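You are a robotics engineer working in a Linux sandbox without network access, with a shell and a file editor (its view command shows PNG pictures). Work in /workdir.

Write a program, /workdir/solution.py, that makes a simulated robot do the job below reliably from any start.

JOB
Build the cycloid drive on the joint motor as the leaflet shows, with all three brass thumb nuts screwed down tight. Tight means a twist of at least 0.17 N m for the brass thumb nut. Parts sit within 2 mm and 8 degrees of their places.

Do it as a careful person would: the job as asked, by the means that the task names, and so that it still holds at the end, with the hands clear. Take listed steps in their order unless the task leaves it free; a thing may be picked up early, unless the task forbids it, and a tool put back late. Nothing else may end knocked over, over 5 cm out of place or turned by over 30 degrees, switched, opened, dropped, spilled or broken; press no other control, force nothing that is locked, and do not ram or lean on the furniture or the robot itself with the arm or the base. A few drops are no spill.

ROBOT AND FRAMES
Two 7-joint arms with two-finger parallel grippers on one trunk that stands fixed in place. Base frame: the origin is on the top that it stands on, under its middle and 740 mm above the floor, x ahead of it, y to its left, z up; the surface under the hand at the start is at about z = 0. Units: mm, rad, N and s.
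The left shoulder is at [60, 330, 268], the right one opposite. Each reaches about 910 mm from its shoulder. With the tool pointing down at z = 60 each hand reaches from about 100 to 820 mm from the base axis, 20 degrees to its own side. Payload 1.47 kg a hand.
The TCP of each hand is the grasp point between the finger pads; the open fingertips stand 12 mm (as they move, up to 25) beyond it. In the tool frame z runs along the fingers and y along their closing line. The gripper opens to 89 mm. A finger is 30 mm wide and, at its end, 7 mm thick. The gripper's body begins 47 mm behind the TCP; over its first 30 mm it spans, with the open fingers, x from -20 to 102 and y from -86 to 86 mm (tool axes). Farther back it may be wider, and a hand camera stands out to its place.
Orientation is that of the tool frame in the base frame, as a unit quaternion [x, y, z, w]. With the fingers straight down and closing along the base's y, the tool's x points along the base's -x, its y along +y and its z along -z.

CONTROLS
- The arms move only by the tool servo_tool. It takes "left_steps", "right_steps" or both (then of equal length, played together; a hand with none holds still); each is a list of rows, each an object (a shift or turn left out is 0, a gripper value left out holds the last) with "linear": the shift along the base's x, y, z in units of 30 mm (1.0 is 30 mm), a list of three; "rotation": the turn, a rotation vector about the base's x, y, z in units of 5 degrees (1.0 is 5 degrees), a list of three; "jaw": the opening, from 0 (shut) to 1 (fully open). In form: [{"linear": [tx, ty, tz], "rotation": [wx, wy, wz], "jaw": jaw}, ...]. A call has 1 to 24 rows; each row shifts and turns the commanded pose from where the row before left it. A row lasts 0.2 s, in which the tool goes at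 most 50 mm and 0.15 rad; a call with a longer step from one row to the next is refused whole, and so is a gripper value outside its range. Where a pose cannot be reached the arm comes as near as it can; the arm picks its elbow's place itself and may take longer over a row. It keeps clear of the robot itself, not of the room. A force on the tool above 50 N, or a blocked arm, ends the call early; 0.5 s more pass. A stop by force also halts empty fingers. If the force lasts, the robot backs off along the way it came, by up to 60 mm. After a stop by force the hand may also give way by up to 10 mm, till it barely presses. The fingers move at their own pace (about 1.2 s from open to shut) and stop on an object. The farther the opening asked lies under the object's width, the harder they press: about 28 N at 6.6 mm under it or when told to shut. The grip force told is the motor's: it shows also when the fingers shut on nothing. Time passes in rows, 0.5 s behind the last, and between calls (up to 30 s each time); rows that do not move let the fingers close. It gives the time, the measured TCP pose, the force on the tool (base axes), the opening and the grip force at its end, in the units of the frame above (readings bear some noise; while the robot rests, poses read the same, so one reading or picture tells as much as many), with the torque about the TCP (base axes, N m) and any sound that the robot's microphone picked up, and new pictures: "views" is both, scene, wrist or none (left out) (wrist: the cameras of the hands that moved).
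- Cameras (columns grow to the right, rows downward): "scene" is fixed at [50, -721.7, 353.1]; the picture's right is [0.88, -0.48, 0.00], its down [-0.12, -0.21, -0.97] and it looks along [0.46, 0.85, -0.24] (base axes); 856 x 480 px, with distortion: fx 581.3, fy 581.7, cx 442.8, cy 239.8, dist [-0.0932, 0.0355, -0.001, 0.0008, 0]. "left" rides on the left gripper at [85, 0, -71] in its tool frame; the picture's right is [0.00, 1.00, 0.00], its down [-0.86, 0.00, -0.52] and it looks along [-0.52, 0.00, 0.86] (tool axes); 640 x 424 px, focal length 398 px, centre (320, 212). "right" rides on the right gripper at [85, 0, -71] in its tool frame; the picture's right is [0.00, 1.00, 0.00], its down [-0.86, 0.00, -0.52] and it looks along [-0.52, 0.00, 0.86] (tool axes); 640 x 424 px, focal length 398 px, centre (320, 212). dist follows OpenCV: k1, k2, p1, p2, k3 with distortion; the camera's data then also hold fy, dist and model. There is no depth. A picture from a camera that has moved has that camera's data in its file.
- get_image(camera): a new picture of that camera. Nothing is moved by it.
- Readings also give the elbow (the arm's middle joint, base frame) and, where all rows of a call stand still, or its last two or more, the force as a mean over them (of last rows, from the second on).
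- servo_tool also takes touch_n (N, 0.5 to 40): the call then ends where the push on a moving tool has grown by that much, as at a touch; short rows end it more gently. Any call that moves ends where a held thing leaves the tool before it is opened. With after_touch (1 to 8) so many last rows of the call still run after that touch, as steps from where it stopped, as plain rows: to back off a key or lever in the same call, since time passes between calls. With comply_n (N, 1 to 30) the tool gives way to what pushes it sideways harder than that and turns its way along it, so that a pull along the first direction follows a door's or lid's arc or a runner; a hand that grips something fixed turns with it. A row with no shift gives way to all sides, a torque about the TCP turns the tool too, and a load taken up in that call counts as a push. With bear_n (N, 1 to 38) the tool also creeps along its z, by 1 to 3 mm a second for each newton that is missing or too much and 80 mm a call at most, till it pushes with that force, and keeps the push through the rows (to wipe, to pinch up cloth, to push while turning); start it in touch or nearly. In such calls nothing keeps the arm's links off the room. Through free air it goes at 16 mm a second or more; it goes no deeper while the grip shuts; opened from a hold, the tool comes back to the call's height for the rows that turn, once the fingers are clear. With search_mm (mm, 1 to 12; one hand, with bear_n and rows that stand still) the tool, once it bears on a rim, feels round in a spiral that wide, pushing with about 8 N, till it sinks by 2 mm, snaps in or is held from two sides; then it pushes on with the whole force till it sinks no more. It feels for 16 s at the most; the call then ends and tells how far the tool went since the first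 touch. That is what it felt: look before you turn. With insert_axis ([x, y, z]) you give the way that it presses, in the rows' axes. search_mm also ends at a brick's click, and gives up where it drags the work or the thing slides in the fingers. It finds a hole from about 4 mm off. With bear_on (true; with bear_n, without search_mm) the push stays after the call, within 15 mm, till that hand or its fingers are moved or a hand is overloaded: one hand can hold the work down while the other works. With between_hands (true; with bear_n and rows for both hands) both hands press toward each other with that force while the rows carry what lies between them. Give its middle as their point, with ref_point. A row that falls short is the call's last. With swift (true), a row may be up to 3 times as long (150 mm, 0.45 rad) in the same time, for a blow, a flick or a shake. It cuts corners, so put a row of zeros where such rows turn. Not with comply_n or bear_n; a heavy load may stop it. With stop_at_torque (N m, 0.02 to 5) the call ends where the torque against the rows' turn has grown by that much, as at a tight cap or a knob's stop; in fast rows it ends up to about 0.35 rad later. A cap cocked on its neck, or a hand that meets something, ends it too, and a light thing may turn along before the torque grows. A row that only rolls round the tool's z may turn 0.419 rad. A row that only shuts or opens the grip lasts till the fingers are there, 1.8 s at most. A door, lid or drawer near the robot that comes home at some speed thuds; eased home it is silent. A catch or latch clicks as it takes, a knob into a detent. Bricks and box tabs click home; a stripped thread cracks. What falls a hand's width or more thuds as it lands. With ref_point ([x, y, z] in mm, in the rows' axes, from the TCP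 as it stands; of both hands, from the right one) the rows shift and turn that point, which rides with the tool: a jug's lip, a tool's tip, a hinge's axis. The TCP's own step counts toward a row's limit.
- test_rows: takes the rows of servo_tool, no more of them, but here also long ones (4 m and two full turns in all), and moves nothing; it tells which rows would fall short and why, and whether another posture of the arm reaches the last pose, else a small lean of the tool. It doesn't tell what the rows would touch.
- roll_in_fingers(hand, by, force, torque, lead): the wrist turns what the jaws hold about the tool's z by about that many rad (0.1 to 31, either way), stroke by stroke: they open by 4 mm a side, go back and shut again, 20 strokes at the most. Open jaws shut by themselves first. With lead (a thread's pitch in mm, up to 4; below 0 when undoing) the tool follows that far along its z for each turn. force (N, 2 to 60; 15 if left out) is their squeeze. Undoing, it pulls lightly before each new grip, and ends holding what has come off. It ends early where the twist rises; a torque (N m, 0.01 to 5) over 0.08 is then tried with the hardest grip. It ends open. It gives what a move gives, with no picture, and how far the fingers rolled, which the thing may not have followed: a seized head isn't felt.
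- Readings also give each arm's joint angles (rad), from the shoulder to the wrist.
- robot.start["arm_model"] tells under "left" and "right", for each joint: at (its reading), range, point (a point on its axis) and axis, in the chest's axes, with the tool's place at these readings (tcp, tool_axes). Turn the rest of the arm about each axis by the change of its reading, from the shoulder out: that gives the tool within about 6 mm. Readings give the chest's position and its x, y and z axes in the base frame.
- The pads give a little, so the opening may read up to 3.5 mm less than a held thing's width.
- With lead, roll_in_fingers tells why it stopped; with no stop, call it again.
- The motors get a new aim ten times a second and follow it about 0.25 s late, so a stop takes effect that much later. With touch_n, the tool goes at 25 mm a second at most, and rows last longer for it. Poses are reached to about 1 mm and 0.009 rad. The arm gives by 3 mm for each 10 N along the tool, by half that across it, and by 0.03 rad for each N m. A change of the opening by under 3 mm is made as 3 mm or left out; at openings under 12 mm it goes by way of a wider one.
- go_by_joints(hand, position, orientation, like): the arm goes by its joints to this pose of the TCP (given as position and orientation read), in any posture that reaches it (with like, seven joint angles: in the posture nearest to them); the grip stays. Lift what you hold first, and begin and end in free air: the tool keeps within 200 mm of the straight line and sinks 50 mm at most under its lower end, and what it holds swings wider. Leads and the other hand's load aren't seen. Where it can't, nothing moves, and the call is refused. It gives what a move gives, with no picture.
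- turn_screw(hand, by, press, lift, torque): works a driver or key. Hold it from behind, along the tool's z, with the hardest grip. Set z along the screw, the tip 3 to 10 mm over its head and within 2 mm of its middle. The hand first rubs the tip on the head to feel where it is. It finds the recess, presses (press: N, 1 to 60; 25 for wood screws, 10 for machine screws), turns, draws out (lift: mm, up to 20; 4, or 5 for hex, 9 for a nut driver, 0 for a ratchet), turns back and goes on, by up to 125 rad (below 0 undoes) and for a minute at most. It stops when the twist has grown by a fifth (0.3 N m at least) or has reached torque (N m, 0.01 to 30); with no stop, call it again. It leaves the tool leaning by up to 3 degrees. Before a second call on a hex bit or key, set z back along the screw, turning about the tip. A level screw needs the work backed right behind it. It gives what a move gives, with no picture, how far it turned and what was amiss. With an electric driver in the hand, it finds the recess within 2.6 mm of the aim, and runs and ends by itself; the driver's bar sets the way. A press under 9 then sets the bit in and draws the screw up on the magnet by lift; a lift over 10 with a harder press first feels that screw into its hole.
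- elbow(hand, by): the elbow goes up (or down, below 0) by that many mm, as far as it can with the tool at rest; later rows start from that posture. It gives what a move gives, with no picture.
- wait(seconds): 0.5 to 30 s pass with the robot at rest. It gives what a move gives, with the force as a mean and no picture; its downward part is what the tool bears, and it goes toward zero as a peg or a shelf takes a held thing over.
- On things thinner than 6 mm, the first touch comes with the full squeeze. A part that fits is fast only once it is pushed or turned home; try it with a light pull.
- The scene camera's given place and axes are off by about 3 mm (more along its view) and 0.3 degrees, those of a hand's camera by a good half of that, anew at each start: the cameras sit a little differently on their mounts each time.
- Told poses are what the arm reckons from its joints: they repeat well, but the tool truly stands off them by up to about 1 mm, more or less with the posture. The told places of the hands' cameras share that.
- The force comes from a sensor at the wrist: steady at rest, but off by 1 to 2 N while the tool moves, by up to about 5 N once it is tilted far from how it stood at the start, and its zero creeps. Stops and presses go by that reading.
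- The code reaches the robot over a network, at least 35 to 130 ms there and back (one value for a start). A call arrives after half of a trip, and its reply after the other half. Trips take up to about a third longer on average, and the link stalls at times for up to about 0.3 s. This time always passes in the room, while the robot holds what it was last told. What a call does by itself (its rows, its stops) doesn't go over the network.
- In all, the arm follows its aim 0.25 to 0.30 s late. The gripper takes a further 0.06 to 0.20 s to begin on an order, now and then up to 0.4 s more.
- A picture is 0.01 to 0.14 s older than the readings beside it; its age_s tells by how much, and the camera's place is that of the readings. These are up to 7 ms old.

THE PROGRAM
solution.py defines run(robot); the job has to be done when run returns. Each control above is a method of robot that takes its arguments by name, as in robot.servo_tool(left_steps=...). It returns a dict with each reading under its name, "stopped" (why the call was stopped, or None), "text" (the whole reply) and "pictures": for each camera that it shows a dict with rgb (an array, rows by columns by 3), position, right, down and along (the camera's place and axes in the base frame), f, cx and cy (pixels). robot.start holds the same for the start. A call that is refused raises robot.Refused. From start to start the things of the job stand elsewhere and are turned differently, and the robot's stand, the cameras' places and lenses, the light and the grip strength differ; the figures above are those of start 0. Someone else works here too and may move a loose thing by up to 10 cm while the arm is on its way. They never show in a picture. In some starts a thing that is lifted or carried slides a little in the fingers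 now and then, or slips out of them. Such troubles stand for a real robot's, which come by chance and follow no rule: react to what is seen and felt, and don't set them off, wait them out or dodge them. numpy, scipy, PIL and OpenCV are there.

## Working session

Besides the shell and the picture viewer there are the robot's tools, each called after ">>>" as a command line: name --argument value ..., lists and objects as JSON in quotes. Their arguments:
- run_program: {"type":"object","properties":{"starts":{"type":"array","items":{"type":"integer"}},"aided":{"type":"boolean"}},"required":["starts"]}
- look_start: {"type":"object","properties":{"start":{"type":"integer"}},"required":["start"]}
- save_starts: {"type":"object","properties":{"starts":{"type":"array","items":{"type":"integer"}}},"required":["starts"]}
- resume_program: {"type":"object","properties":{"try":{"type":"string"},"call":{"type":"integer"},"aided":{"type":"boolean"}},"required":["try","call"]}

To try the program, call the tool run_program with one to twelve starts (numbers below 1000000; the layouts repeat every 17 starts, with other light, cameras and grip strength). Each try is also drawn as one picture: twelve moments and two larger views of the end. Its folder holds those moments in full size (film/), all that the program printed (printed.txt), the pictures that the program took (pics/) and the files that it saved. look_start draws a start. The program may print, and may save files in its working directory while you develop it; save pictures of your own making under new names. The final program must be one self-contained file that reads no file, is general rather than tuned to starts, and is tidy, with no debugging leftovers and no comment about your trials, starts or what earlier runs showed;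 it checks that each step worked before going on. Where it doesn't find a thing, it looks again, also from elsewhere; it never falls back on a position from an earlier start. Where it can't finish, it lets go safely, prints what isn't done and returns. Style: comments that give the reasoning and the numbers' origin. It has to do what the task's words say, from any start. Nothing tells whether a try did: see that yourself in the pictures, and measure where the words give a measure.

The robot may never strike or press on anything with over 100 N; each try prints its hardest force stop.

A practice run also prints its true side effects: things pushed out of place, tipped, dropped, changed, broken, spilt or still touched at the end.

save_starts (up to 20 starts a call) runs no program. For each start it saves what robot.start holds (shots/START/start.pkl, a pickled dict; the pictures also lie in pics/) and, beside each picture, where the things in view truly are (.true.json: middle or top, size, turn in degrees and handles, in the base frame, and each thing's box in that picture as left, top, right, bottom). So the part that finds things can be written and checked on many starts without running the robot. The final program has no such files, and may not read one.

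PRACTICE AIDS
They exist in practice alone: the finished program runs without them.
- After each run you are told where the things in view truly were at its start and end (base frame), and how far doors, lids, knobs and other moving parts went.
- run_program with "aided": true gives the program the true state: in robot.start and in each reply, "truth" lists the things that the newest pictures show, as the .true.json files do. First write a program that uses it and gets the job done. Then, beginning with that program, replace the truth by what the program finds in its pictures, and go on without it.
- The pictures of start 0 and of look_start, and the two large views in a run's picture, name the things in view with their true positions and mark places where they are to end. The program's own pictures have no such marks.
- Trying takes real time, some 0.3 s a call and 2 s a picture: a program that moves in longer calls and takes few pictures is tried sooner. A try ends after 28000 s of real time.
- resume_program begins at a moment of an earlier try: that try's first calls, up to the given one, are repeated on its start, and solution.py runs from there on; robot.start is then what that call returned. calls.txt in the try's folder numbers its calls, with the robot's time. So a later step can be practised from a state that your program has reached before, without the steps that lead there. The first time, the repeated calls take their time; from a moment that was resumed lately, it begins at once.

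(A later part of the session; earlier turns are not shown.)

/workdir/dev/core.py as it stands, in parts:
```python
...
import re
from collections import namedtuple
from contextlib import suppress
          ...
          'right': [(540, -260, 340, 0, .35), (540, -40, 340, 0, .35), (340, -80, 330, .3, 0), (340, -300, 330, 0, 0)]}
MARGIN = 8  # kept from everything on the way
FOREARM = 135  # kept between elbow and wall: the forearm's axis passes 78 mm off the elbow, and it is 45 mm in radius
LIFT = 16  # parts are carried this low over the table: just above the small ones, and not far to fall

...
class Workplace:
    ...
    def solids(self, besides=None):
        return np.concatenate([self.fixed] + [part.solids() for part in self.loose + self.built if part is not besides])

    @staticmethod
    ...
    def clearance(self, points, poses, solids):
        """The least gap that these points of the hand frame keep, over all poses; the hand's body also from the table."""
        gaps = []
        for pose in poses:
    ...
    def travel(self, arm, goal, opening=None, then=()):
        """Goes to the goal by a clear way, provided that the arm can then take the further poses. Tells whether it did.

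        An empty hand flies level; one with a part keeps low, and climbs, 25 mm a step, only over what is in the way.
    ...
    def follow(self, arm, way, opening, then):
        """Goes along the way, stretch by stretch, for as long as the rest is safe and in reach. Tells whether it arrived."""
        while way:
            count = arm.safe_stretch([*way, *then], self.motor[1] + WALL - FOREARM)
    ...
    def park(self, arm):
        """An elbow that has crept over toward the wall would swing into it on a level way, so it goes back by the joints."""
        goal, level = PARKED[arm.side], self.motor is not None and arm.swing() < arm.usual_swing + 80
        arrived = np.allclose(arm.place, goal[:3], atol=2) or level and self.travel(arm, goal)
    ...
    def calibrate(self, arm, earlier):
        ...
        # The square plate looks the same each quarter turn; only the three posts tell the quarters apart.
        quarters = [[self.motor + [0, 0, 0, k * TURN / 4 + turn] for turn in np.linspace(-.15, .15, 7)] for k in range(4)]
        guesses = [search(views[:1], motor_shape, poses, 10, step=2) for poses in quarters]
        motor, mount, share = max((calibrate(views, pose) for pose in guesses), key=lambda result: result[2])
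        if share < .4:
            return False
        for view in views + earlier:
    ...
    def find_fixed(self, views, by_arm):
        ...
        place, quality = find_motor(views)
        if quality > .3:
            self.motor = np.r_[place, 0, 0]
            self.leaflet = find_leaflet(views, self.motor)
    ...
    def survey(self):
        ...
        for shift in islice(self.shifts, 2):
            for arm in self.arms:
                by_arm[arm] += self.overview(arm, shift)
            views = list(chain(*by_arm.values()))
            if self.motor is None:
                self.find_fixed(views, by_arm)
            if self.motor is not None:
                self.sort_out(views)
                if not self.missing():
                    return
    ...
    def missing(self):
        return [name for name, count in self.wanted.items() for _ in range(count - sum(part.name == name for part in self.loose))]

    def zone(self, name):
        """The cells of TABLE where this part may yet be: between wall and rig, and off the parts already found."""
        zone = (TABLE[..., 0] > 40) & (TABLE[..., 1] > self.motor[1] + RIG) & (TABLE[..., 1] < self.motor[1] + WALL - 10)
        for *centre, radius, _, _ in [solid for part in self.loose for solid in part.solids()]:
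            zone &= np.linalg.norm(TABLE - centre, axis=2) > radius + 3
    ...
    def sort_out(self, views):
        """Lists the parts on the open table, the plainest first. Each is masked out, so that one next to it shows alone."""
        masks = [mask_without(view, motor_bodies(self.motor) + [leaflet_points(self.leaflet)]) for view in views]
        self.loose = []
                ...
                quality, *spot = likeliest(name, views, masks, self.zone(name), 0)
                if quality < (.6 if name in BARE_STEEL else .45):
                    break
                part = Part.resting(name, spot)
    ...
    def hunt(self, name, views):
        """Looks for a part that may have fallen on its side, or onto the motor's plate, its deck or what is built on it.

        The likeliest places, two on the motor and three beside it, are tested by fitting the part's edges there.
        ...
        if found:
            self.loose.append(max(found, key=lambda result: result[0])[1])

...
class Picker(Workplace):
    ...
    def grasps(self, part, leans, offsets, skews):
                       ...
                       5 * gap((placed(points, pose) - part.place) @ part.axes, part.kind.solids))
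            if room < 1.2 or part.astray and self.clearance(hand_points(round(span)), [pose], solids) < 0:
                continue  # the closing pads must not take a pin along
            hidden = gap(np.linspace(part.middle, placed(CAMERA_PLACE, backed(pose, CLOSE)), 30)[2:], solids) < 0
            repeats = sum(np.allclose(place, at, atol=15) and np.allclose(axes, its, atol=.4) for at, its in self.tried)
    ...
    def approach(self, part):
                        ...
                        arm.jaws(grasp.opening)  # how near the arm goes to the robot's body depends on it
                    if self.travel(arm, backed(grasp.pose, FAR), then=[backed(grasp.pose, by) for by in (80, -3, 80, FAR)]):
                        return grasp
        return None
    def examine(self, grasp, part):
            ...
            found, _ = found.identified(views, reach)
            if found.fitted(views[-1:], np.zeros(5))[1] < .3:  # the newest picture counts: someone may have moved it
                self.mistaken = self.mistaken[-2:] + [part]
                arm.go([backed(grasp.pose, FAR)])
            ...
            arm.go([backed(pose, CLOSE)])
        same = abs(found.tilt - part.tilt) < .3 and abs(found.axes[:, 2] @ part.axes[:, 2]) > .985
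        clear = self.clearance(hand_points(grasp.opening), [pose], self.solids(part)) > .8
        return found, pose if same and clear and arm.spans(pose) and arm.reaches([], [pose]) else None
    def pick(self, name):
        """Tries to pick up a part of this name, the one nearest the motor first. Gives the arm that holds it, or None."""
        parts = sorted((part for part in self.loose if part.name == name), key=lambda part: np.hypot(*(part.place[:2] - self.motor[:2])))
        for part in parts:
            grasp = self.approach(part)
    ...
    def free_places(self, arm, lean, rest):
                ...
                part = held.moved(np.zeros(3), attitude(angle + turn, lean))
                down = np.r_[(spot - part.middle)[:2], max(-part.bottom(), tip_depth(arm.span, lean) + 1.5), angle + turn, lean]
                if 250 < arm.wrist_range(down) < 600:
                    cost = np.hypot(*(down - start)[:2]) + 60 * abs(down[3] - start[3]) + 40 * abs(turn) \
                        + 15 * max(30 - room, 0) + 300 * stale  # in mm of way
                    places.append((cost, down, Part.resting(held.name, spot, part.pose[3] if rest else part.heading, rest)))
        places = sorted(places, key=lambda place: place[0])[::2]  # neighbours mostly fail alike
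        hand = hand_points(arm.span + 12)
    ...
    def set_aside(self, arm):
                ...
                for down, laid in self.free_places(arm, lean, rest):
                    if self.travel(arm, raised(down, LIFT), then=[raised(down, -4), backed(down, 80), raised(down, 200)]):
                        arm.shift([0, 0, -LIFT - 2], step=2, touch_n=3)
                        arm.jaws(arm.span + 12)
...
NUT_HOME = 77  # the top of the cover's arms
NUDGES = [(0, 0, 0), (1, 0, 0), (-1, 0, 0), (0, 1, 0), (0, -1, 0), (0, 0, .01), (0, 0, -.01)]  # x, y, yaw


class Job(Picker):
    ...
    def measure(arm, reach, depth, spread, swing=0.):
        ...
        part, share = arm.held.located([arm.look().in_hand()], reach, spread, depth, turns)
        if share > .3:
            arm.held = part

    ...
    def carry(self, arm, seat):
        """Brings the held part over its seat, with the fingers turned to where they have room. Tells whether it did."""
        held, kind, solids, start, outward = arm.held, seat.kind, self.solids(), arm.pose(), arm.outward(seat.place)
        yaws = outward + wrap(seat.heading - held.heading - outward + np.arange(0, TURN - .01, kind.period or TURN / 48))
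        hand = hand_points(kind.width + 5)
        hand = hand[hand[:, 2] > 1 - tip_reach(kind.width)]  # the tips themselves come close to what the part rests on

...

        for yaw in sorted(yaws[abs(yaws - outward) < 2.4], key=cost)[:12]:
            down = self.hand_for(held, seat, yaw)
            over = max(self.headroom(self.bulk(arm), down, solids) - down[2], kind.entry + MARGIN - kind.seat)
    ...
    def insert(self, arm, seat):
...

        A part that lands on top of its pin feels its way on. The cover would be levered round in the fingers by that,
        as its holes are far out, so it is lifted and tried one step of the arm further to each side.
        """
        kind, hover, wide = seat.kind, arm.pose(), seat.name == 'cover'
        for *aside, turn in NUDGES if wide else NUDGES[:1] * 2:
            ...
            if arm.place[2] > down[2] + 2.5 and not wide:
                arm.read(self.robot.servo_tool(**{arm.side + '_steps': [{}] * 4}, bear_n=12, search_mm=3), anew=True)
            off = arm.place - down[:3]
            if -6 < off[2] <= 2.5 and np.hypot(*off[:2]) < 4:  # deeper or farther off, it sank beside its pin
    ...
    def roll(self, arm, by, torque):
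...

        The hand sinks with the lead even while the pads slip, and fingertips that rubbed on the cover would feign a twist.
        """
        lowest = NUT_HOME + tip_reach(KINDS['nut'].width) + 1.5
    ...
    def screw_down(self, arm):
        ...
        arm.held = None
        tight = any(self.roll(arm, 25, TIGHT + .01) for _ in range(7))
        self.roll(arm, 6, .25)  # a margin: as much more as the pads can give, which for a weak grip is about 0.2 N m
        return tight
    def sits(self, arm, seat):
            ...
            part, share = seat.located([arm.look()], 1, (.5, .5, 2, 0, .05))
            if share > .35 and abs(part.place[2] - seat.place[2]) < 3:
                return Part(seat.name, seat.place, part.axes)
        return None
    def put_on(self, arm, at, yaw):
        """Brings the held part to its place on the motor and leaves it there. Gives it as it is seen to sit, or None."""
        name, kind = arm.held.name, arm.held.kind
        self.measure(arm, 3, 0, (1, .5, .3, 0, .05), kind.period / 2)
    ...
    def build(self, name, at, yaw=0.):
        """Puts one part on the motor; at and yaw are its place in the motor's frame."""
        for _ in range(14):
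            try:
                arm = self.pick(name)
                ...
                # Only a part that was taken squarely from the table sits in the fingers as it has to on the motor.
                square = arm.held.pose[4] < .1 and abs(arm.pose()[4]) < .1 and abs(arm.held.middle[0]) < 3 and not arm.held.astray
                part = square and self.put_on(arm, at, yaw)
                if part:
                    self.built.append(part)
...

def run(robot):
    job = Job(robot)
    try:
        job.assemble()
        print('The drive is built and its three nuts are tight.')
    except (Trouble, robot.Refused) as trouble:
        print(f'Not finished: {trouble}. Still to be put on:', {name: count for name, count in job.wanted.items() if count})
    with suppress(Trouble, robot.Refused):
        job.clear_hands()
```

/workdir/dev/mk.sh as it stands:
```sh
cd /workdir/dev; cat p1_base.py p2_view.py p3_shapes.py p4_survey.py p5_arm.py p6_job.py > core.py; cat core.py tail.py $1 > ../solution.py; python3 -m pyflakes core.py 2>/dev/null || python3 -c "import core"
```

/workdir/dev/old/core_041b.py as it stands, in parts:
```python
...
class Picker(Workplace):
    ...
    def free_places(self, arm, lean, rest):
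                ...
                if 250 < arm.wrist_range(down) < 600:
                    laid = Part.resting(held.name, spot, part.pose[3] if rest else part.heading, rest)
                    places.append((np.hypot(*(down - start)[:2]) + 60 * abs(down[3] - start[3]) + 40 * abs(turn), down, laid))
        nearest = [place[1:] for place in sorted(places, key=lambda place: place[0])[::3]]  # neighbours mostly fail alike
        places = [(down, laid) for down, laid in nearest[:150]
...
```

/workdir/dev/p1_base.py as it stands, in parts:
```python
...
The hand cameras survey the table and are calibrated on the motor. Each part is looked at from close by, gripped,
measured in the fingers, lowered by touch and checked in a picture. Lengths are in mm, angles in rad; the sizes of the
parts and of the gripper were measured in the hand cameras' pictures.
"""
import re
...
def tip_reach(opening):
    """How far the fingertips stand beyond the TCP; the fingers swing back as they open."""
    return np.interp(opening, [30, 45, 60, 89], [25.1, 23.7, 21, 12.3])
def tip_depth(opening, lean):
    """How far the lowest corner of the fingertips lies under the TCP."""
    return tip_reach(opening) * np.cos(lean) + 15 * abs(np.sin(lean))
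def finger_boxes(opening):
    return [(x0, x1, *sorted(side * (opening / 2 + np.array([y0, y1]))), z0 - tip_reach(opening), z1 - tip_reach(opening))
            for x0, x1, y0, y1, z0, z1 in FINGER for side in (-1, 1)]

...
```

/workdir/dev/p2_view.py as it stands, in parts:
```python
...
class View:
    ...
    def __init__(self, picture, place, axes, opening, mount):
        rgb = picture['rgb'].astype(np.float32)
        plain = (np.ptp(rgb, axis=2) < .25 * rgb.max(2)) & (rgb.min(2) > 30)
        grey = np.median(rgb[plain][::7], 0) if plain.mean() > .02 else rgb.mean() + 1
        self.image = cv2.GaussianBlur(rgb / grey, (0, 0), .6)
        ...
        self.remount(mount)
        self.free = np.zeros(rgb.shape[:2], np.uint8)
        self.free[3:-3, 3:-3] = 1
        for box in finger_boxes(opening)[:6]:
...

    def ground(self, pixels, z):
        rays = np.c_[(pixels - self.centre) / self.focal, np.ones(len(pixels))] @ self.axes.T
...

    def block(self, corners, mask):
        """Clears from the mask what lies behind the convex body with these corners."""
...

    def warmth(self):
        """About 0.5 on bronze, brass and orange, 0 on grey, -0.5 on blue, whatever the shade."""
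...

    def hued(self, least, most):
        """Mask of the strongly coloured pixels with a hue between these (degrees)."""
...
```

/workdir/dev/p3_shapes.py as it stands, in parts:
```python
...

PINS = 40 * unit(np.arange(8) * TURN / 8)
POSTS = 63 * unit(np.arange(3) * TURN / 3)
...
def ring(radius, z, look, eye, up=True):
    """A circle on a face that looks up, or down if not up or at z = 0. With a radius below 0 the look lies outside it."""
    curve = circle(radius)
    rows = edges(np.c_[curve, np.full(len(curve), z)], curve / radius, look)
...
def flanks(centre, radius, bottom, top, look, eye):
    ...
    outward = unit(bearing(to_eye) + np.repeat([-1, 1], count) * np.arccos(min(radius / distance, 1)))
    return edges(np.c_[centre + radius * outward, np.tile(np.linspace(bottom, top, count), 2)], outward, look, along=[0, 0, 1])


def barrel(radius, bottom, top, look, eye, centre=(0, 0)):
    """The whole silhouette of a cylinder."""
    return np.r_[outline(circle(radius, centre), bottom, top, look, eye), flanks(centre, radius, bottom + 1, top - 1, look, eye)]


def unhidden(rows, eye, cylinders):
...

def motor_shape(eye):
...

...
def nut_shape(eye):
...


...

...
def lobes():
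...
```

```bash
cd /workdir/dev; cat ed.py; cat > tidy1.py <<'E'
from ed import *
f='p1_base.py'
sub(f,'''measured in the fingers, lowered by touch and checked in a picture. Lengths are in mm, angles in rad; the sizes of the
parts and of the gripper were measured in the hand cameras' pictures.
''','''measured in the fingers, lowered by touch and checked in a picture. A part that has been moved or has slipped out of
the fingers is looked for again and, if it has fallen over, stood up. Lengths are in mm, angles in rad.
''')
sub(f,'''SHOULDER = {'left\'''','''# Shoulders, opening and camera are from the robot's data sheet; the outlines are measured in pictures, rounded up.
SHOULDER = {'left\'''')
sub(f,'''    return [(x0, x1, *sorted(side * (opening / 2 + np.array([y0, y1]))), z0 - tip_reach(opening), z1 - tip_reach(opening))
''','''    tip = -tip_reach(opening)
    return [(x0, x1, *sorted(side * (opening / 2 + np.array([y0, y1]))), tip + z0, tip + z1)
''')
sub(f,'''"""How far the fingertips stand beyond the TCP; the fingers swing back as they open."""''',
 '''"""How far the fingertips stand beyond the TCP: they swing from the data sheet's 25 mm to its 12 as they open."""''')
sub(f,'''"""How far the lowest corner of the fingertips lies under the TCP."""''','''"""How far the lowest corner of the 30 mm wide fingertips lies under the TCP."""''')

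f='p2_view.py'
between(f,'    def ground(','    def block(','')
between(f,'    def warmth(','    def hued(','')
sub(f,'''        plain = (np.ptp(rgb, axis=2) < .25 * rgb.max(2)) & (rgb.min(2) > 30)
''','''        plain = (np.ptp(rgb, axis=2) < .25 * rgb.max(2)) & (rgb.min(2) > 30)  # neither coloured nor black
''')
sub(f,'''        self.free = np.zeros(rgb.shape[:2], np.uint8)
''','''        self.free = np.zeros(rgb.shape[:2], np.uint8)  # the pixels that the fingers leave free
''')

f='p3_shapes.py'
sub(f,'''PINS = 40 *''','''# The drive's sizes, here and in the shapes, are measured in close pictures; odd tenths are where its rounded rims show.
# The motor's frame has its origin on the table under the shaft, and x through a post. A part's is under its middle.
PINS = 40 *''')
sub(f,'''    """A circle on a face that looks up, or down if not up or at z = 0. With a radius below 0 the look lies outside it."""
''','''    """A circle on a face that looks up, or down if not up or at z = 0; none where it is seen at under 0.2 rad.

    With a radius below 0 the look lies outside it.
    """
''')
sub(f,'''    return edges(np.c_[centre + radius * outward, np.tile(np.linspace(bottom, top, count), 2)], outward, look, along=[0, 0, 1])
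''','''    heights = np.tile(np.linspace(bottom, top, count), 2)
    return edges(np.c_[centre + radius * outward, heights], outward, look, along=[0, 0, 1])
''')
sub(f,'''    return np.r_[outline(circle(radius, centre), bottom, top, look, eye), flanks(centre, radius, bottom + 1, top - 1, look, eye)]
''','''    return np.r_[outline(circle(radius, centre), bottom, top, look, eye),
                 flanks(centre, radius, bottom + 1, top - 1, look, eye)]
''')
sub(f,'''def motor_shape(eye):
''','''def motor_shape(eye):
    """The black plate, the deck, the pins and the posts. The deck is light against the plate, unsure beyond it."""
''')
sub(f,'''    rows += [flanks(pin, 3, 48, 59, STEEL, eye) for pin in PINS] + [flanks(post, 6, 48, 67, STEEL, eye) for post in POSTS]
''','''    rows += [flanks(pin, 3, 48, 59, STEEL, eye) for pin in PINS]
    rows += [flanks(post, 6, 48, 67, STEEL, eye) for post in POSTS]
''')
sub(f,'''    rows = [barrel(11.45, 4.8, 12.9, WARM, eye), unhidden([barrel(8.4, .5, 4, WARM, eye)], -eye, [head]), rim[rim[:, :2] @ eye[:2] > 0]]
''','''    collar = unhidden([barrel(8.4, .5, 4, WARM, eye)], -eye, [head])
    rows = [barrel(11.45, 4.8, 12.9, WARM, eye), collar, rim[rim[:, :2] @ eye[:2] > 0]]
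''')
sub(f,'''def bearing_shape(eye, radius, height, seal, colour):
''','''def bearing_shape(eye, radius, height, seal, colour):
    """The outer race, and the coloured seal between its two radii."""
''')
sub(f,'''    """The cycloid that runs round eight rollers of radius 7 on the pin circle, with a lobe along x."""''',
'''    """The cycloid that runs round the eight rollers (radius 7, and 0.65 of play), with a lobe along x."""''')
sub(f,'''def hub_shape(eye):
''','''def hub_shape(eye):
    """The flange, the shaft above it and the seven pins below."""
''')
sub(f,'''def cover_shape(eye):
''','''def cover_shape(eye):
    """Three tapering arms with round ends, and the rims of the housing between them."""
''')
sub(f,'''    """The shape's edge points that the view shows: place on the thing, pixel, outward normal in the picture, look."""''',
'''    """The shape's edge points that the view shows: place on the thing, pixel, outward normal there and look."""''')
sub(f,'''    pixels, out, ahead = (view.project(placed(rows[:, :3] + shift, pose)) for shift in (0, .2 * rows[:, 3:6], .2 * rows[:, 6:9]))
''','''    pixels, out, ahead = (view.project(placed(rows[:, :3] + .2 * way, pose)) for way in (0, rows[:, 3:6], rows[:, 6:9]))
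''')
sub(f,'''    """How well the step across each pixel fits its look. The last axis but one of pixels runs over the edge points."""
    step = ((sample(view.image, pixels - span * normals) - sample(view.image, pixels + span * normals)) * looks[:, :3]).sum(-1)
''','''    """How well the step across each pixel fits its look. The last axis but one runs over the edge points."""
    inside, outside = sample(view.image, pixels - span * normals), sample(view.image, pixels + span * normals)
    step = ((inside - outside) * looks[:, :3]).sum(-1)
''')
sub(f,'''FAINT = .02  # the least step that counts as an edge: a few times the grain of a blurred picture
''','''FAINT = .02  # the least step that counts as an edge: a few times the grain of a blurred picture
BORNE_OUT = .3  # the least share of a shape's edges for a true fit: shadows cost some, and chance gives up to 0.2
''')
sub(f,'''    Blur makes a body look a little larger or smaller all round. That swell is fitted too, or it would pass for nearness.
''','''    Blur makes a body look a little larger or smaller all round. That swell is fitted too, or it would pass for
    nearness. Gives the values, and the share of the edges that show within about a pixel of where they should.
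''')
sub(f,'''        shift, strength = np.concatenate([nearest_edges(view, *sight[1:], reach) for view, sight in zip(views, sights)], 1)
''','''        shift, strength = np.hstack([nearest_edges(view, *sight[1:], reach) for view, sight in zip(views, sights)])
''')
sub(f,'''            slopes.append(np.concatenate([((view.project(placed(points, pose)) - pixels) * normals).sum(1)
                                          for view, (points, pixels, normals, _) in zip(views, sights)]) / nudge.sum())
''','''            slopes.append(np.hstack([((view.project(placed(points, pose)) - pixels) * normals).sum(1)
                                     for view, (points, pixels, normals, _) in zip(views, sights)]) / nudge.sum())
''')
sub(f,'''    spread = np.array([10, 10, .001, .1, 2, 2, 2, 3, 3, 3])
    values, share = settle(views, motor_shape, np.r_[motor, np.zeros(6)], spread, arrange, (16, 12, 9, 7, 5, 4, 3, 3, 2, 2, 2, 2))
''','''    spread = np.array([10, 10, .001, .1, 2, 2, 2, 3, 3, 3])  # by the data sheet a mount is 2 mm and 3 mrad off
    reaches = 16, 12, 9, 7, 5, 4, 3, 3, 2, 2, 2, 2
    values, share = settle(views, motor_shape, np.r_[motor, np.zeros(6)], spread, arrange, reaches)
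''')
sub(f,'''    tries = [settle(views, cam_shape, np.array([angle]), np.array([.5]), pose, (3, 3, 2, 2)) for angle in np.arange(12) * TURN / 12]
    return max(tries, key=lambda result: result[1])[0][0]
''','''    fits = [settle(views, cam_shape, [k * TURN / 12], np.array([.5]), pose, (3, 3, 2, 2)) for k in range(12)]
    return max(fits, key=lambda fit: fit[1])[0][0]
''')
sub(f,'''    'small bearing': Kind(small_bearing_shape, [(0, 0, 11, 0, 14)], 22, 7, 0, 0, 60, 46, EITHER_END),''','''    'small bearing': Kind(small_bearing_shape, [(0, 0, 11, 0, 14)], 22, 7, 0, 0, 60, 46, EITHER_END),''')
sub(f,'''    'nut': Kind(nut_shape, [(0, 0, 11.75, 4.5, 13), (0, 0, 8.5, 0, 4.5)], 23.5, 7.5, 0, 0, 89, 82.3, (0, TURN / 4, np.pi)),
''','''    'nut': Kind(nut_shape, NUT_SOLIDS, 23.5, 7.5, 0, 0, 89, 82.3, (0, TURN / 4, np.pi)),
''')
sub(f,'''EITHER_END = (0, TURN / 4)''','''NUT_SOLIDS = [(0, 0, 11.75, 4.5, 13), (0, 0, 8.5, 0, 4.5)]
EITHER_END = (0, TURN / 4)''')
sub(f,'''MOTOR_SOLIDS = PLATE_SOLIDS + [(0, 0, 72, 0, 46), (0, 0, 3, 46, 77)] \\
    + [(*pin, 3, 46, 63) for pin in PINS] + [(*post, radius, 46, top) for post in POSTS for radius, top in ((6, 71), (3, 89))]
''','''MOTOR_SOLIDS = PLATE_SOLIDS + [(0, 0, 72, 0, 46), (0, 0, 3, 46, 77)] + [(*pin, 3, 46, 63) for pin in PINS] \\
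    + [(*post, radius, 46, top) for post in POSTS for radius, top in ((6, 71), (3, 89))]
''')
sub(f,'''        self.width, grip = FLANGES[name] if name in FLANGES and self.pose[4] > .6 else (self.kind.width, self.kind.grip)
''','''        by_flange = name in FLANGES and self.pose[4] > .6
        self.width, grip = FLANGES[name] if by_flange else (self.kind.width, self.kind.grip)
''')
sub(f,'''        points = self.points()
        return [(*self.middle[:2], np.linalg.norm((points - self.middle)[:, :2], axis=1).max(), *np.sort(points[:, 2])[[0, -1]])]
''','''        points = self.points()
        radius = np.linalg.norm((points - self.middle)[:, :2], axis=1).max()
        return [(*self.middle[:2], radius, points[:, 2].min(), points[:, 2].max())]
''')
sub(f,'''        """As fitted, after a search among these turns about the upright through its middle. A wide one is made twice."""
        poses = [pose_of(self.middle + turn @ (self.place - self.middle), turn @ self.axes) for turn in map(attitude, turns)]
''','''        """As fitted, after a search among these turns about its middle. A wide search is coarse, so another follows."""
        offset = self.place - self.middle
        poses = [pose_of(self.middle + turn @ offset, turn @ self.axes) for turn in map(attitude, turns)]
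''')
between(f,'''            # On its side a roller''',None,'') if 0 else None
sub(f,'''            groups = [np.arange(0, self.kind.period + .01, .05)] if lean in (0, np.pi) else np.arange(24).reshape(4, 6) * TURN / 24
''','''            quarters = np.arange(24).reshape(4, 6) * TURN / 24
            groups = [np.arange(0, self.kind.period + .01, .05)] if lean in (0, np.pi) else quarters
''')
sub(f,'''        results = [guess.located(views, reach, spread, depth, turns) for guess, turns in guesses]
        return max(results, key=lambda result: result[1] + .08 * (abs(result[0].tilt - self.tilt) < .3))  # in doubt, as thought
''','''        fits = [guess.located(views, reach, spread, depth, turns) for guess, turns in guesses]
        return max(fits, key=lambda fit: fit[1] + .08 * (abs(fit[0].tilt - self.tilt) < .3))  # in doubt, as thought
''')

f='p4_survey.py'
sub(f,'''CELL = 2.
TABLE = lattice(np.arange(20, 760, CELL), np.arange(-540, 640, CELL))
LEAFLET_SLOPE = np.tan(np.radians(64))
WALL, RIG = 600, -440  # y from the motor of the wall on the left and of another job's rig on the right
''','''CELL = 2.  # about two pixels of a survey picture
TABLE = lattice(np.arange(20, 760, CELL), np.arange(-540, 640, CELL))  # all that the survey's pictures cover
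LEAFLET_SLOPE = np.tan(np.radians(64))
# The motor is fixed to the bench, so the room is reckoned from it and not from the robot's stand: this is the y from
# it of the wall on the left and of another job's rig on the right, measured in pictures. Both are only kept off.
WALL, RIG = 600, -440
''')
sub(f,'''    return cv2.warpPerspective(layer.astype(np.float32), mapping, TABLE.shape[1::-1], flags=cv2.WARP_INVERSE_MAP | cv2.INTER_LINEAR)
''','''    flags = cv2.WARP_INVERSE_MAP | cv2.INTER_LINEAR
    return cv2.warpPerspective(layer.astype(np.float32), mapping, TABLE.shape[1::-1], flags=flags)
''')
sub(f,'''    scores = [roundness(view, 72, 45) + ring_mean(flatten(view, view.image.mean(2) < .35, 4), 70, 90) for view in views]
''','''    scores = [roundness(view, 72, 45) + ring_mean(flatten(view, view.image.mean(2) < .35, 4), 70, 90) for view in views]
''')
sub(f,'''    """Pose of the middle of the leaflet's front edge, by its two lower rows: pictures with blank paper between."""
''','''    """Pose of the middle of the leaflet's front edge, by its two lower rows: pictures with blank paper between.

    It stands behind the motor and faces the robot. Paper is what is left when marks of a picture's size are closed.
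    """
''')
sub(f,'''    """(quality, x, y, z) of the place in the zone that looks most like the part. Only at its true height do views agree."""
''','''    """(quality, x, y, z) of the place in the zone most like the part. Only at its true height do the views agree."""
''')
sub(f,'''# How much each cell looks like a part that rests at the height z; about 1 where it is in plain view. In the scaled
# pictures bronze has a hue of 32 to 37 degrees, brass 39 to 46, the disc 13 to 27 and the cover 211 to 225.
''','''# How much each cell looks like a part that rests at the height z; the factors make it about 1 in plain view. The radii
# are the parts' own. In the scaled pictures bronze has a hue of 32 to 37 degrees, brass 39 to 46, the disc 13 to 27
# and the cover 211 to 225.
''')

f='p5_arm.py'
sub(f,'''PARKED = {'left\'''','''# Over the leaflet's top and out of the other arm's way.
PARKED = {'left\'''')
sub(f,'''# Joint angles near the parked poses. An arm keeps its posture from there on; the left elbow has to lean in, off the wall.
''','''# Joint angles near the parked poses. An arm keeps its posture from there on; the left elbow leans in, off the wall.
''')
sub(f,'''        return np.r_[place, self.yaw + wrap(bearing(axes[:, 1]) - TURN / 4 - self.yaw), np.arctan2(axes[2, 0], axes[2, 2])]
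''','''        yaw = self.yaw + wrap(bearing(axes[:, 1]) - TURN / 4 - self.yaw)
        return np.r_[place, yaw, np.arctan2(axes[2, 0], axes[2, 2])]
''')
sub(f,'''        first, last = (np.r_[np.hypot(*(pose[:2] - self.shoulder)), self.outward(pose), pose[2:]] for pose in (start, goal))
''','''        first, last = (np.r_[np.hypot(*(end[:2] - self.shoulder)), self.outward(end), end[2:]] for end in (start, goal))
''')
sub(f,'''        """Whether the arm can follow the way and then take these poses. The test takes 24 rows, so the way is thinned out."""
''','''        """Whether the arm can follow the way, thinned out to the test's 24 rows, and then take these poses."""
''')
sub(f,'''        lost = self.held and (self.opening < self.span - 3 or''','''        lost = self.held and (self.opening < self.span - 3 or''')
sub(f,'''        """Takes in a reply; anew, rows count from where the tool stands. Gives why the call stopped, or None."""
''','''        """Takes in a reply; anew, rows count from where the tool stands. Gives why the call stopped, or None.

        Raises Missed if the fingers have closed further than the pads give: the part has slipped out.
        """
''')
E
python3 tidy1.py; sh mk.sh;  awk 'length($0)>120 {print FILENAME":"FNR": "$0}' p[1-5]_*.py
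```

```text
def sub(file,old,new,count=1):
    s=open('/workdir/dev/'+file).read()
    assert s.count(old)>=1,(file,old)
    assert count==0 or s.count(old)==count,(file,old,s.count(old))
    open('/workdir/dev/'+file,'w').write(s.replace(old,new))
def between(file,a,b,new):
    s=open('/workdir/dev/'+file).read(); i=s.index(a); j=s.index(b,i+1) if b else len(s)
    open('/workdir/dev/'+file,'w').write(s[:i]+new+s[j:])
```

```bash
cd /workdir/dev; cat > tidy2.py <<'E'
from ed import *
f='p6_job.py'
sub(f,'''MARGIN = 8  # kept from everything on the way
FOREARM = 135  # kept between elbow and wall: the forearm's axis passes 78 mm off the elbow, and it is 45 mm in radius
''','''MARGIN = 8  # kept from everything on the way: the survey is good to 3 mm, and a moving arm cuts corners
FOREARM = 135  # kept between elbow and wall: the forearm's axis passes 78 mm off the elbow, and it is 45 mm in radius
''')
sub(f,'''        return np.concatenate([self.fixed] + [part.solids() for part in self.loose + self.built if part is not besides])
''','''        return np.concatenate([self.fixed] + [part.solids() for part in self.loose + self.built if part is not besides])
''')
sub(f,'''        """The least gap that these points of the hand frame keep, over all poses; the hand's body also from the table."""
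''','''        """The least gap that these points of the hand keep over all poses; the hand's body also from the table."""
''')
sub(f,'''        """Goes to the goal by a clear way, provided that the arm can then take the further poses. Tells whether it did.
''','''        """Goes to the goal by a clear way, if the arm can then take the further poses. Tells whether it did.
''')
sub(f,'''            if self.clearance(points, way, solids) >= min(MARGIN, self.clearance(points, [start, goal], solids)) - 2 \\
                    and self.follow(arm, way, opening, then):
''','''            needed = min(MARGIN, self.clearance(points, [start, goal], solids)) - 2
            if self.clearance(points, way, solids) >= needed and self.follow(arm, way, opening, then):
''')
sub(f,'''        """Goes along the way, stretch by stretch, for as long as the rest is safe and in reach. Tells whether it arrived."""
''','''        """Goes along the way in stretches, as long as the rest is safe and in reach. Tells whether it arrived."""
''')
sub(f,'''        """An elbow that has crept over toward the wall would swing into it on a level way, so it goes back by the joints."""
''','''        """An elbow that has crept toward the wall would swing into it on a level way; that arm goes by its joints."""
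''')
sub(f,'''        quarters = [[self.motor + [0, 0, 0, k * TURN / 4 + turn] for turn in np.linspace(-.15, .15, 7)] for k in range(4)]
        guesses = [search(views[:1], motor_shape, poses, 10, step=2) for poses in quarters]
        motor, mount, share = max((calibrate(views, pose) for pose in guesses), key=lambda result: result[2])
        if share < .4:
''','''        turns = np.linspace(-.15, .15, 7)
        quarters = [[self.motor + [0, 0, 0, k * TURN / 4 + turn] for turn in turns] for k in range(4)]
        guesses = [search(views[:1], motor_shape, poses, 10, step=2) for poses in quarters]
        motor, mount, share = max((calibrate(views, pose) for pose in guesses), key=lambda fit: fit[2])
        if share < BORNE_OUT + .1:  # all else rests on this fit
''')
sub(f,'''        if quality > .3:
            self.motor = np.r_[place, 0, 0]''','''        if quality > .3:  # a loose bar, as the calibration tests it
            self.motor = np.r_[place, 0, 0]''')
sub(f,'''        return [name for name, count in self.wanted.items() for _ in range(count - sum(part.name == name for part in self.loose))]
''','''        return list((Counter(self.wanted) - Counter(part.name for part in self.loose)).elements())
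''')
sub('p1_base.py','from collections import namedtuple','from collections import Counter, namedtuple')
sub(f,'''        zone = (TABLE[..., 0] > 40) & (TABLE[..., 1] > self.motor[1] + RIG) & (TABLE[..., 1] < self.motor[1] + WALL - 10)
''','''        aside = TABLE[..., 1] - self.motor[1]
        zone = (TABLE[..., 0] > 40) & (aside > RIG) & (aside < WALL - 10)
''')
sub(f,'''        """Lists the parts on the open table, the plainest first. Each is masked out, so that one next to it shows alone."""
''','''        """Lists the parts on the open table, the plainest first. Each is masked out, so that the next shows alone."""
''')
sub(f,'''                if quality < (.6 if name in BARE_STEEL else .45):
''','''                if quality < (.6 if name in BARE_STEEL else .45):  # about half of what it has in plain view
''')
sub(f,'''        """Looks for a part that may have fallen on its side, or onto the motor's plate, its deck or what is built on it.
''','''        """Looks for a part that may lie on its side, or on the motor's plate, its deck or what is built there.
''')
sub(f,'''            self.loose.append(max(found, key=lambda result: result[0])[1])''','''            self.loose.append(max(found, key=lambda fit: fit[0])[1])''')
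sub(f,'''            for arm in self.arms:
                turn = wrap(yaw - arm.outward(place))
                if abs(turn) < 2.65 and arm.spans(pose):  # joint 7 ends at about 3 rad
                    strain = abs(turn) + abs(arm.wrist_range(pose) - 380) / 60 + arm.across(place) / 40
                    found.append(Grasp(cost + strain + 2 * (arm is not self.busy), arm,
                                       np.r_[place, arm.outward(place) + turn, lean], width, span, opening, ways[0][2]))
''','''            for arm in self.arms:
                turn = wrap(yaw - arm.outward(place))
                if abs(turn) < 2.65 and arm.spans(pose):  # joint 7 ends at about 3 rad
                    strain = abs(turn) + abs(arm.wrist_range(pose) - 380) / 60 + arm.across(place) / 40
                    unwrapped = np.r_[place, arm.outward(place) + turn, lean]
                    total = cost + strain + 2 * (arm is not self.busy)
                    found.append(Grasp(total, arm, unwrapped, width, span, opening, ways[0][2]))
''')
sub(f,'''            if room < 1.2 or part.astray and self.clearance(hand_points(round(span)), [pose], solids) < 0:
                continue  # the closing pads must not take a pin along
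''','''            if room < 1.2 or part.astray and self.clearance(hand_points(round(span)), [pose], solids) < 0:
                continue  # the arm errs by 1 mm, and the closing pads must not take a pin along
''')
sub(f,'''                    if self.travel(arm, backed(grasp.pose, FAR), then=[backed(grasp.pose, by) for by in (80, -3, 80, FAR)]):
''','''                    down_and_up = [backed(grasp.pose, by) for by in (80, -3, 80, FAR)]
                    if self.travel(arm, backed(grasp.pose, FAR), then=down_and_up):
''')
sub(f,'''            if found.fitted(views[-1:], np.zeros(5))[1] < .3:  # the newest picture counts: someone may have moved it
''','''            if found.fitted(views[-1:], np.zeros(5))[1] < BORNE_OUT:  # the newest picture: it may have been moved
''')
sub(f,'''        same = abs(found.tilt - part.tilt) < .3 and abs(found.axes[:, 2] @ part.axes[:, 2]) > .985
''','''        same = abs(found.tilt - part.tilt) < .3 and abs(found.axes[:, 2] @ part.axes[:, 2]) > .985  # 10 degrees
''')
sub(f,'''        """Tries to pick up a part of this name, the one nearest the motor first. Gives the arm that holds it, or None."""
        parts = sorted((part for part in self.loose if part.name == name), key=lambda part: np.hypot(*(part.place[:2] - self.motor[:2])))
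''','''        """Tries to pick up such a part, the one nearest the motor first. Gives the arm that holds it, or None."""
        parts = [part for part in self.loose if part.name == name]
        parts.sort(key=lambda part: np.hypot(*(part.place[:2] - self.motor[:2])))
''')
sub(f,'''                down = np.r_[(spot - part.middle)[:2], max(-part.bottom(), tip_depth(arm.span, lean) + 1.5), angle + turn, lean]
''','''                height = max(-part.bottom(), tip_depth(arm.span, lean) + 1.5)
                down = np.r_[(spot - part.middle)[:2], height, angle + turn, lean]
''')
sub(f,'''                    places.append((cost, down, Part.resting(held.name, spot, part.pose[3] if rest else part.heading, rest)))
''','''                    laid = Part.resting(held.name, spot, part.pose[3] if rest else part.heading, rest)
                    places.append((cost, down, laid))
''')
sub(f,'''                    if self.travel(arm, raised(down, LIFT), then=[raised(down, -4), backed(down, 80), raised(down, 200)]):
''','''                    down_and_up = [raised(down, -4), backed(down, 80), raised(down, 200)]
                    if self.travel(arm, raised(down, LIFT), then=down_and_up):
''')
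sub(f,'''NUDGES = [(0, 0, 0), (1, 0, 0), (-1, 0, 0), (0, 1, 0), (0, -1, 0), (0, 0, .01), (0, 0, -.01)]  # x, y, yaw
''','''# The least steps that the arm can take in x, y and yaw.
NUDGES = [(0, 0, 0), (1, 0, 0), (-1, 0, 0), (0, 1, 0), (0, -1, 0), (0, 0, .01), (0, 0, -.01)]
''')
sub(f,'''        if share > .3:
            arm.held = part''','''        if share > BORNE_OUT:
            arm.held = part''')
sub(f,'''        """Brings the held part over its seat, with the fingers turned to where they have room. Tells whether it did."""
        held, kind, solids, start, outward = arm.held, seat.kind, self.solids(), arm.pose(), arm.outward(seat.place)
        yaws = outward + wrap(seat.heading - held.heading - outward + np.arange(0, TURN - .01, kind.period or TURN / 48))
''','''        """Brings the held part over its seat, with the fingers turned to where they have room. Tells whether it did."""
        held, kind, solids, start, outward = arm.held, seat.kind, self.solids(), arm.pose(), arm.outward(seat.place)
        alike = np.arange(0, TURN - .01, kind.period or TURN / 48)
        yaws = outward + wrap(seat.heading - held.heading - outward + alike)
''')
sub(f,'''        for yaw in sorted(yaws[abs(yaws - outward) < 2.4], key=cost)[:12]:
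''','''        for yaw in sorted(yaws[abs(yaws - outward) < 2.4], key=cost)[:12]:  # joint 7 keeps room for the nuts' strokes
''')
sub(f,'''        A part that lands on top of its pin feels its way on. The cover would be levered round in the fingers by that,
        as its holes are far out, so it is lifted and tried one step of the arm further to each side.
''','''        A part that lands on top of its pin feels its way on. The cover would be levered round in the fingers by that,
        as its holes are far out, so it is lifted and tried one step of the arm further to each side. A touch is 4 N or
        more, twice the error of the moving sensor; 2.5 mm is well under the least step on which a part can catch.
''')
sub(f,'''                arm.read(self.robot.servo_tool(**{arm.side + '_steps': [{}] * 4}, bear_n=12, search_mm=3), anew=True)
''','''                arm.read(self.robot.servo_tool(**{arm.side + '_steps': [{}] * 4}, bear_n=12, search_mm=3), anew=True)
''')
sub(f,'''        The hand sinks with the lead even while the pads slip, and fingertips that rubbed on the cover would feign a twist.
''','''        The hand sinks with the lead even while the pads slip, and tips that rubbed on the cover would feign a twist.
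''')
sub(f,'''        slipped = re.search(r'about ([\\d.]+) N m', stopped)
        return arm.place[2] > lowest and ('rose to the torque' in stopped or bool(slipped) and float(slipped[1]) >= torque)
''','''        slipped_at = re.search(r'about ([\\d.]+) N m', stopped)
        reached = 'rose to the torque' in stopped or bool(slipped_at) and float(slipped_at[1]) >= torque
        return reached and arm.place[2] > lowest
''')
sub(f,'''        tight = any(self.roll(arm, 25, TIGHT + .01) for _ in range(7))
''','''        tight = any(self.roll(arm, 25, TIGHT + .01) for _ in range(7))  # a call gives 2.5 turns: twice what is needed
''')
sub(f,'''            if share > .35 and abs(part.place[2] - seat.place[2]) < 3:
''','''            if share > BORNE_OUT + .05 and abs(part.place[2] - seat.place[2]) < 3:
''')
sub(f,'''        """Brings the held part to its place on the motor and leaves it there. Gives it as it is seen to sit, or None."""
''','''        """Brings the held part to its place on the motor and lets go. Gives it as it is seen to sit, or None."""
''')
sub(f,'''        for _ in range(14):
            try:''','''        for _ in range(14):  # standing up a fallen part can take several grips
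            try:''')
sub(f,'''                square = arm.held.pose[4] < .1 and abs(arm.pose()[4]) < .1 and abs(arm.held.middle[0]) < 3 and not arm.held.astray
                part = square and self.put_on(arm, at, yaw)
''','''                held = arm.held
                square = held.pose[4] < .1 and abs(arm.pose()[4]) < .1 and abs(held.middle[0]) < 3 and not held.astray
                part = square and self.put_on(arm, at, yaw)
''')
between(f,'def run(robot):',None,'''def run(robot):
    job = Job(robot)
    try:
        job.assemble()
        print('The drive is built and its three nuts are tight.')
    except (Trouble, robot.Refused) as trouble:
        left = ', '.join(f'{count} x {name}' for name, count in job.wanted.items() if count)
        print(f'Not finished: {trouble}. Still to be put on: {left or "nothing"}.')
    finally:
        with suppress(Trouble, robot.Refused):
            job.clear_hands()
''')
E
python3 tidy2.py; sh mk.sh;  awk 'length($0)>120 {print FILENAME":"FNR": "$0}' p[1-6]_*.py; sed -i 's/core_041b/core_045/' t_same.py; python3 t_same.py; python3 t_flip.py | head -8 | sed 's/np.float64//g'; grep -n "is M6\|M6" core.py
```

```text
('roller', 919, np.float64(3073.71)) ('roller', 919, np.float64(3073.71))
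('nut', 229, np.float64(4253.8)) ('nut', 229, np.float64(4253.8))
('hub', 166, np.float64(2710.24)) ('hub', 166, np.float64(2710.24))
('disc', 224, np.float64(1107.14)) ('disc', 224, np.float64(1107.14))
('cover', 80, np.float64(-149.2)) ('cover', 80, np.float64(-149.2))
('roller', 0, 0) ('roller', 0, 0)
('nut', 403, np.float64(14861.68)) ('nut', 403, np.float64(14861.68))
('large bearing', 42, np.float64(-151.66)) ('large bearing', 42, np.float64(-151.66))
044_start88 (230, 233) [([(0.77), (0.94)], (3.14), array([ 242.4, -122.7,    3.9])), ([(0.47), (0.9)], (3.14), array([ 242.4, -122.3,    3.9]))]
044_start88 (269, 272) [([(0.74), (0.93)], (3.14), array([ 241.9, -122.8,    3.9])), ([(0.49), (0.9)], (3.14), array([ 242.2, -122.5,    3.7]))]
044_start88 (308, 311) [([(0.76), (0.93)], (3.14), array([ 242.2, -122.6,    3.9])), ([(0.5), (0.89)], (3.14), array([ 242.6, -122.3,    3.8]))]
044_start91 (226, 229) [([(0.76), (0.95)], (3.14), array([392.8, -98.3,   4. ])), ([(0.47), (0.86)], (3.14), array([392.6, -97.8,   3.9]))]
044_start91 (265, 268) [([(0.7), (0.92)], (3.14), array([392.4, -97.8,   3.9])), ([(0.45), (0.88)], (3.14), array([392.5, -97.6,   3.9]))]
044_start91 (309, 312) [([(0.68), (0.97)], (3.14), array([392.6, -98.1,   4. ])), ([(0.44), (0.94)], (3.14), array([392.5, -98. ,   3.9]))]
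041_start71 [363, 366] [([(0.9), (0.48)], (0.0), array([216.1, -92.9,  14. ])), ([(0.87), (0.47)], (0.0), array([216. , -93.1,  13.9]))]
041_start72 [434, 437] [([(0.88), (0.45)], (0.0), array([244.6, 147.7,  13.9])), ([(0.86), (0.47)], (0.0), array([244.9, 147.8,  13.8]))]
1398:        """Turns the nut with the hardest grip, along its M6 x 1 thread. Tells whether it took the torque.
```

```bash
cd /workdir/dev; cat > t_same2.py <<'E'
import sys,pickle,numpy as np,importlib.util,cv2
np.set_printoptions(suppress=True, precision=3, linewidth=190)
def load(p):
    s=importlib.util.spec_from_file_location('m',p); m=importlib.util.module_from_spec(s); s.loader.exec_module(m); return m
S=pickle.load(open('/workdir/shots/0/start.pkl','rb'))
class R: start=S
P,T=pickle.load(open('/workdir/runs/046_start105/P.pkl','rb')); ns=sorted(P)
for m in (load('old/core_045.py'),load('core.py')):
    def mk(n):
        p=P[n]; q=dict(p); q['rgb']=cv2.imdecode(p['rgb'],1); return m.View(q,p['tcp'],p['axes'],p['w'],p['mount'])
    V=[mk(n) for n in ns[:16]]; j=m.Job(R); it=iter([V[8:12],V[12:16]]); j.round_motor=lambda arm: next(it)
    j.find_fixed(V[:8],{j.arms[0]:V[:4],j.arms[1]:V[4:8]}); print(j.motor,j.leaflet,j.cam,j.arms[0].mount); j.sort_out(V[:8]); print(len(j.loose),sum(p.place for p in j.loose),j.missing())
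    j.loose=[p for p in j.loose if p.name not in('hub','nut')][1:]; print(j.missing()); j.hunt('nut',V); j.hunt('hub',V); print([(p.name,p.pose) for p in j.loose[-2:]])
E
python3 t_same2.py; cd ../runs; for r in 03[5-9] 040 041 046; do for d in ${r}_start*; do [ -f $d/log.txt ] && ! grep -q DROPPED $d/log.txt && echo -n "${d#*start}:$(grep -c 'left the tool' $d/log.txt) "; done; echo; done
```

```text
[335.088  29.84    0.     -0.004] [580.  10.   0.   0.] [ 0.016 -1.982] [ 0.718 -0.828  1.929  0.401  0.127 -0.089]
16 [5857.317 1335.639    0.   ] []
['hub', 'cover', 'nut', 'nut', 'nut']
[('nut', array([410.054, 198.374,  -0.358,  -0.11 ,   0.008,   0.109])), ('hub', array([ 263.661, -261.912,   -0.871,   -0.163,    0.002,    0.847]))]
[335.088  29.84    0.     -0.004] [580.  10.   0.   0.] [ 0.016 -1.982] [ 0.718 -0.828  1.929  0.401  0.127 -0.089]
16 [5857.317 1335.639    0.   ] []
['hub', 'cover', 'nut', 'nut', 'nut']
[('nut', array([410.054, 198.374,  -0.358,  -0.11 ,   0.008,   0.109])), ('hub', array([ 263.661, -261.912,   -0.871,   -0.163,    0.002,    0.847]))]
15:0 30:0 15:0 40:0 47:0 49:1 50:1 

71:1 72:0 73:0 74:0 75:0 76:0 77:0 78:0 79:0 81:0 82:0 84:0 
100:0 101:0 102:2 103:1 104:0 105:2 106:1 107:1 108:1 97:2 98:1 99:0 
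```

```bash
cd /workdir/runs; for r in 041 046; do for d in ${r}_start*; do echo -n "${d#*start}:$(grep -c 'play RAISED\|lift RAISED\|travel RAISED' $d/log.txt)/$(grep -c 'examine RAISED' $d/log.txt)/$(awk '/located hand/{split($0,a,"d \\["); split(a[2],b," "); z=b[3]+0; if (z<-1.2) n++} END{print n+0}' $d/log.txt) "; done; echo; done; cd ../dev; for x in "046_start102 262 273" "046_start103 606 617" "046_start97 700 707" "046_start105 550 560" "046_start108 426 435"; do sh seg.sh $x 150| grep -v "   test\|identified\|approach"; echo; done; diff <(sed -n '/def lift/,/return True/p' old/core_041b.py) <(sed -n '/def lift/,/return True/p' core.py)
```

```text
71:1/0/0 72:0/0/0 73:0/0/0 74:0/1/0 75:0/0/0 76:0/0/0 77:0/0/0 78:0/1/0 79:0/1/0 81:0/0/0 82:0/1/0 84:0/0/0 
100:0/0/0 101:0/1/0 102:2/1/0 103:1/0/0 104:0/0/0 105:2/0/0 106:1/1/0 107:1/0/0 108:1/1/0 97:2/0/0 98:1/1/2 99:0/0/0 
[267 361] pick roller [ 3.57 0. -26. ] tilt 0.60 yaw 0.00 w 14.0 at [120.5 223.5 67.5]
[267 361] stretch 12 23 [-43.8 328.9 546.9]
[269 365] stretch 4 11 [ 99. 298.9 560.9]
[273 368] servo_tool left {} [356.1, 205.6, 45.4] [-0.5, -0.2, 0.1] 0.0 stopped in row 4 (left hand): the held thing left the tool; the commanded pose
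[273 368] play RAISED Missed()

[617 662] servo_tool right {'touch_n': 10} [142.2, -170.8, 65.2] [0.0, -0.6, 1.4] 0.0 stopped in row 8 (right hand): the held thing left the tool; the
[617 662] play RAISED Missed()

[707 1324] servo_tool left {'touch_n': 10} [350.6, 247.4, 44.9] [0.7, 0.0, 1.1] 0.0 stopped in row 5 (left hand): the held thing left the tool; the co
[707 1324] play RAISED Missed()

[556 739] pick cover [ -0.11 0. -18.83] tilt 0.00 yaw 0.44 w 48.1 at [ 493.1 -123.8 47.9]
[558 740] located hand cover [ 0.36 -0.06 -18.95] tilt 0.00 yaw 0.43 d [ 0.46 -0.06 -0.12] share 0.70
[558 740] stretch 11 19 [ 192.9 -277.1 529. ]
[560 743] servo_tool right {} [446.8, -63.2, 88.0] [0.2, 0.7, 0.6] 23.6 stopped in row 7 (right hand): the held thing left the tool; the commanded pos
[560 743] play RAISED Missed()
[560 743] stretch 4 20 [ 158.9 -277.1 543.8]

[431 513] pick small bearing [ 0.37 -0. -21.22] tilt 0.01 yaw 0.27 w 21.7 at [222.6 49.5 43.7]
[433 514] located hand small bearing [ 0.01 -0.25 -21.13] tilt 0.01 yaw 0.27 d [-0.35 -0.25 0.09] share 0.90
[435 518] servo_tool left {} [263.2, 37.3, 97.6] [0.2, 0.3, -0.2] 0.0 stopped in row 6 (left hand): the held thing left the tool; the commanded pose i
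[435 518] play RAISED Missed()
```

```bash
cd /workdir/dev; sh mk.sh; cp core.py ../solution.py; cp core.py old/core_047.py; grep -n "open(\|pickle\|truth\|print" ../solution.py; wc -l ../solution.py
```

```text
1501:        print('The drive is built and its three nuts are tight.')
1504:        print(f'Not finished: {trouble}. Still to be put on: {left or "nothing"}.')
1507 ../solution.py
```

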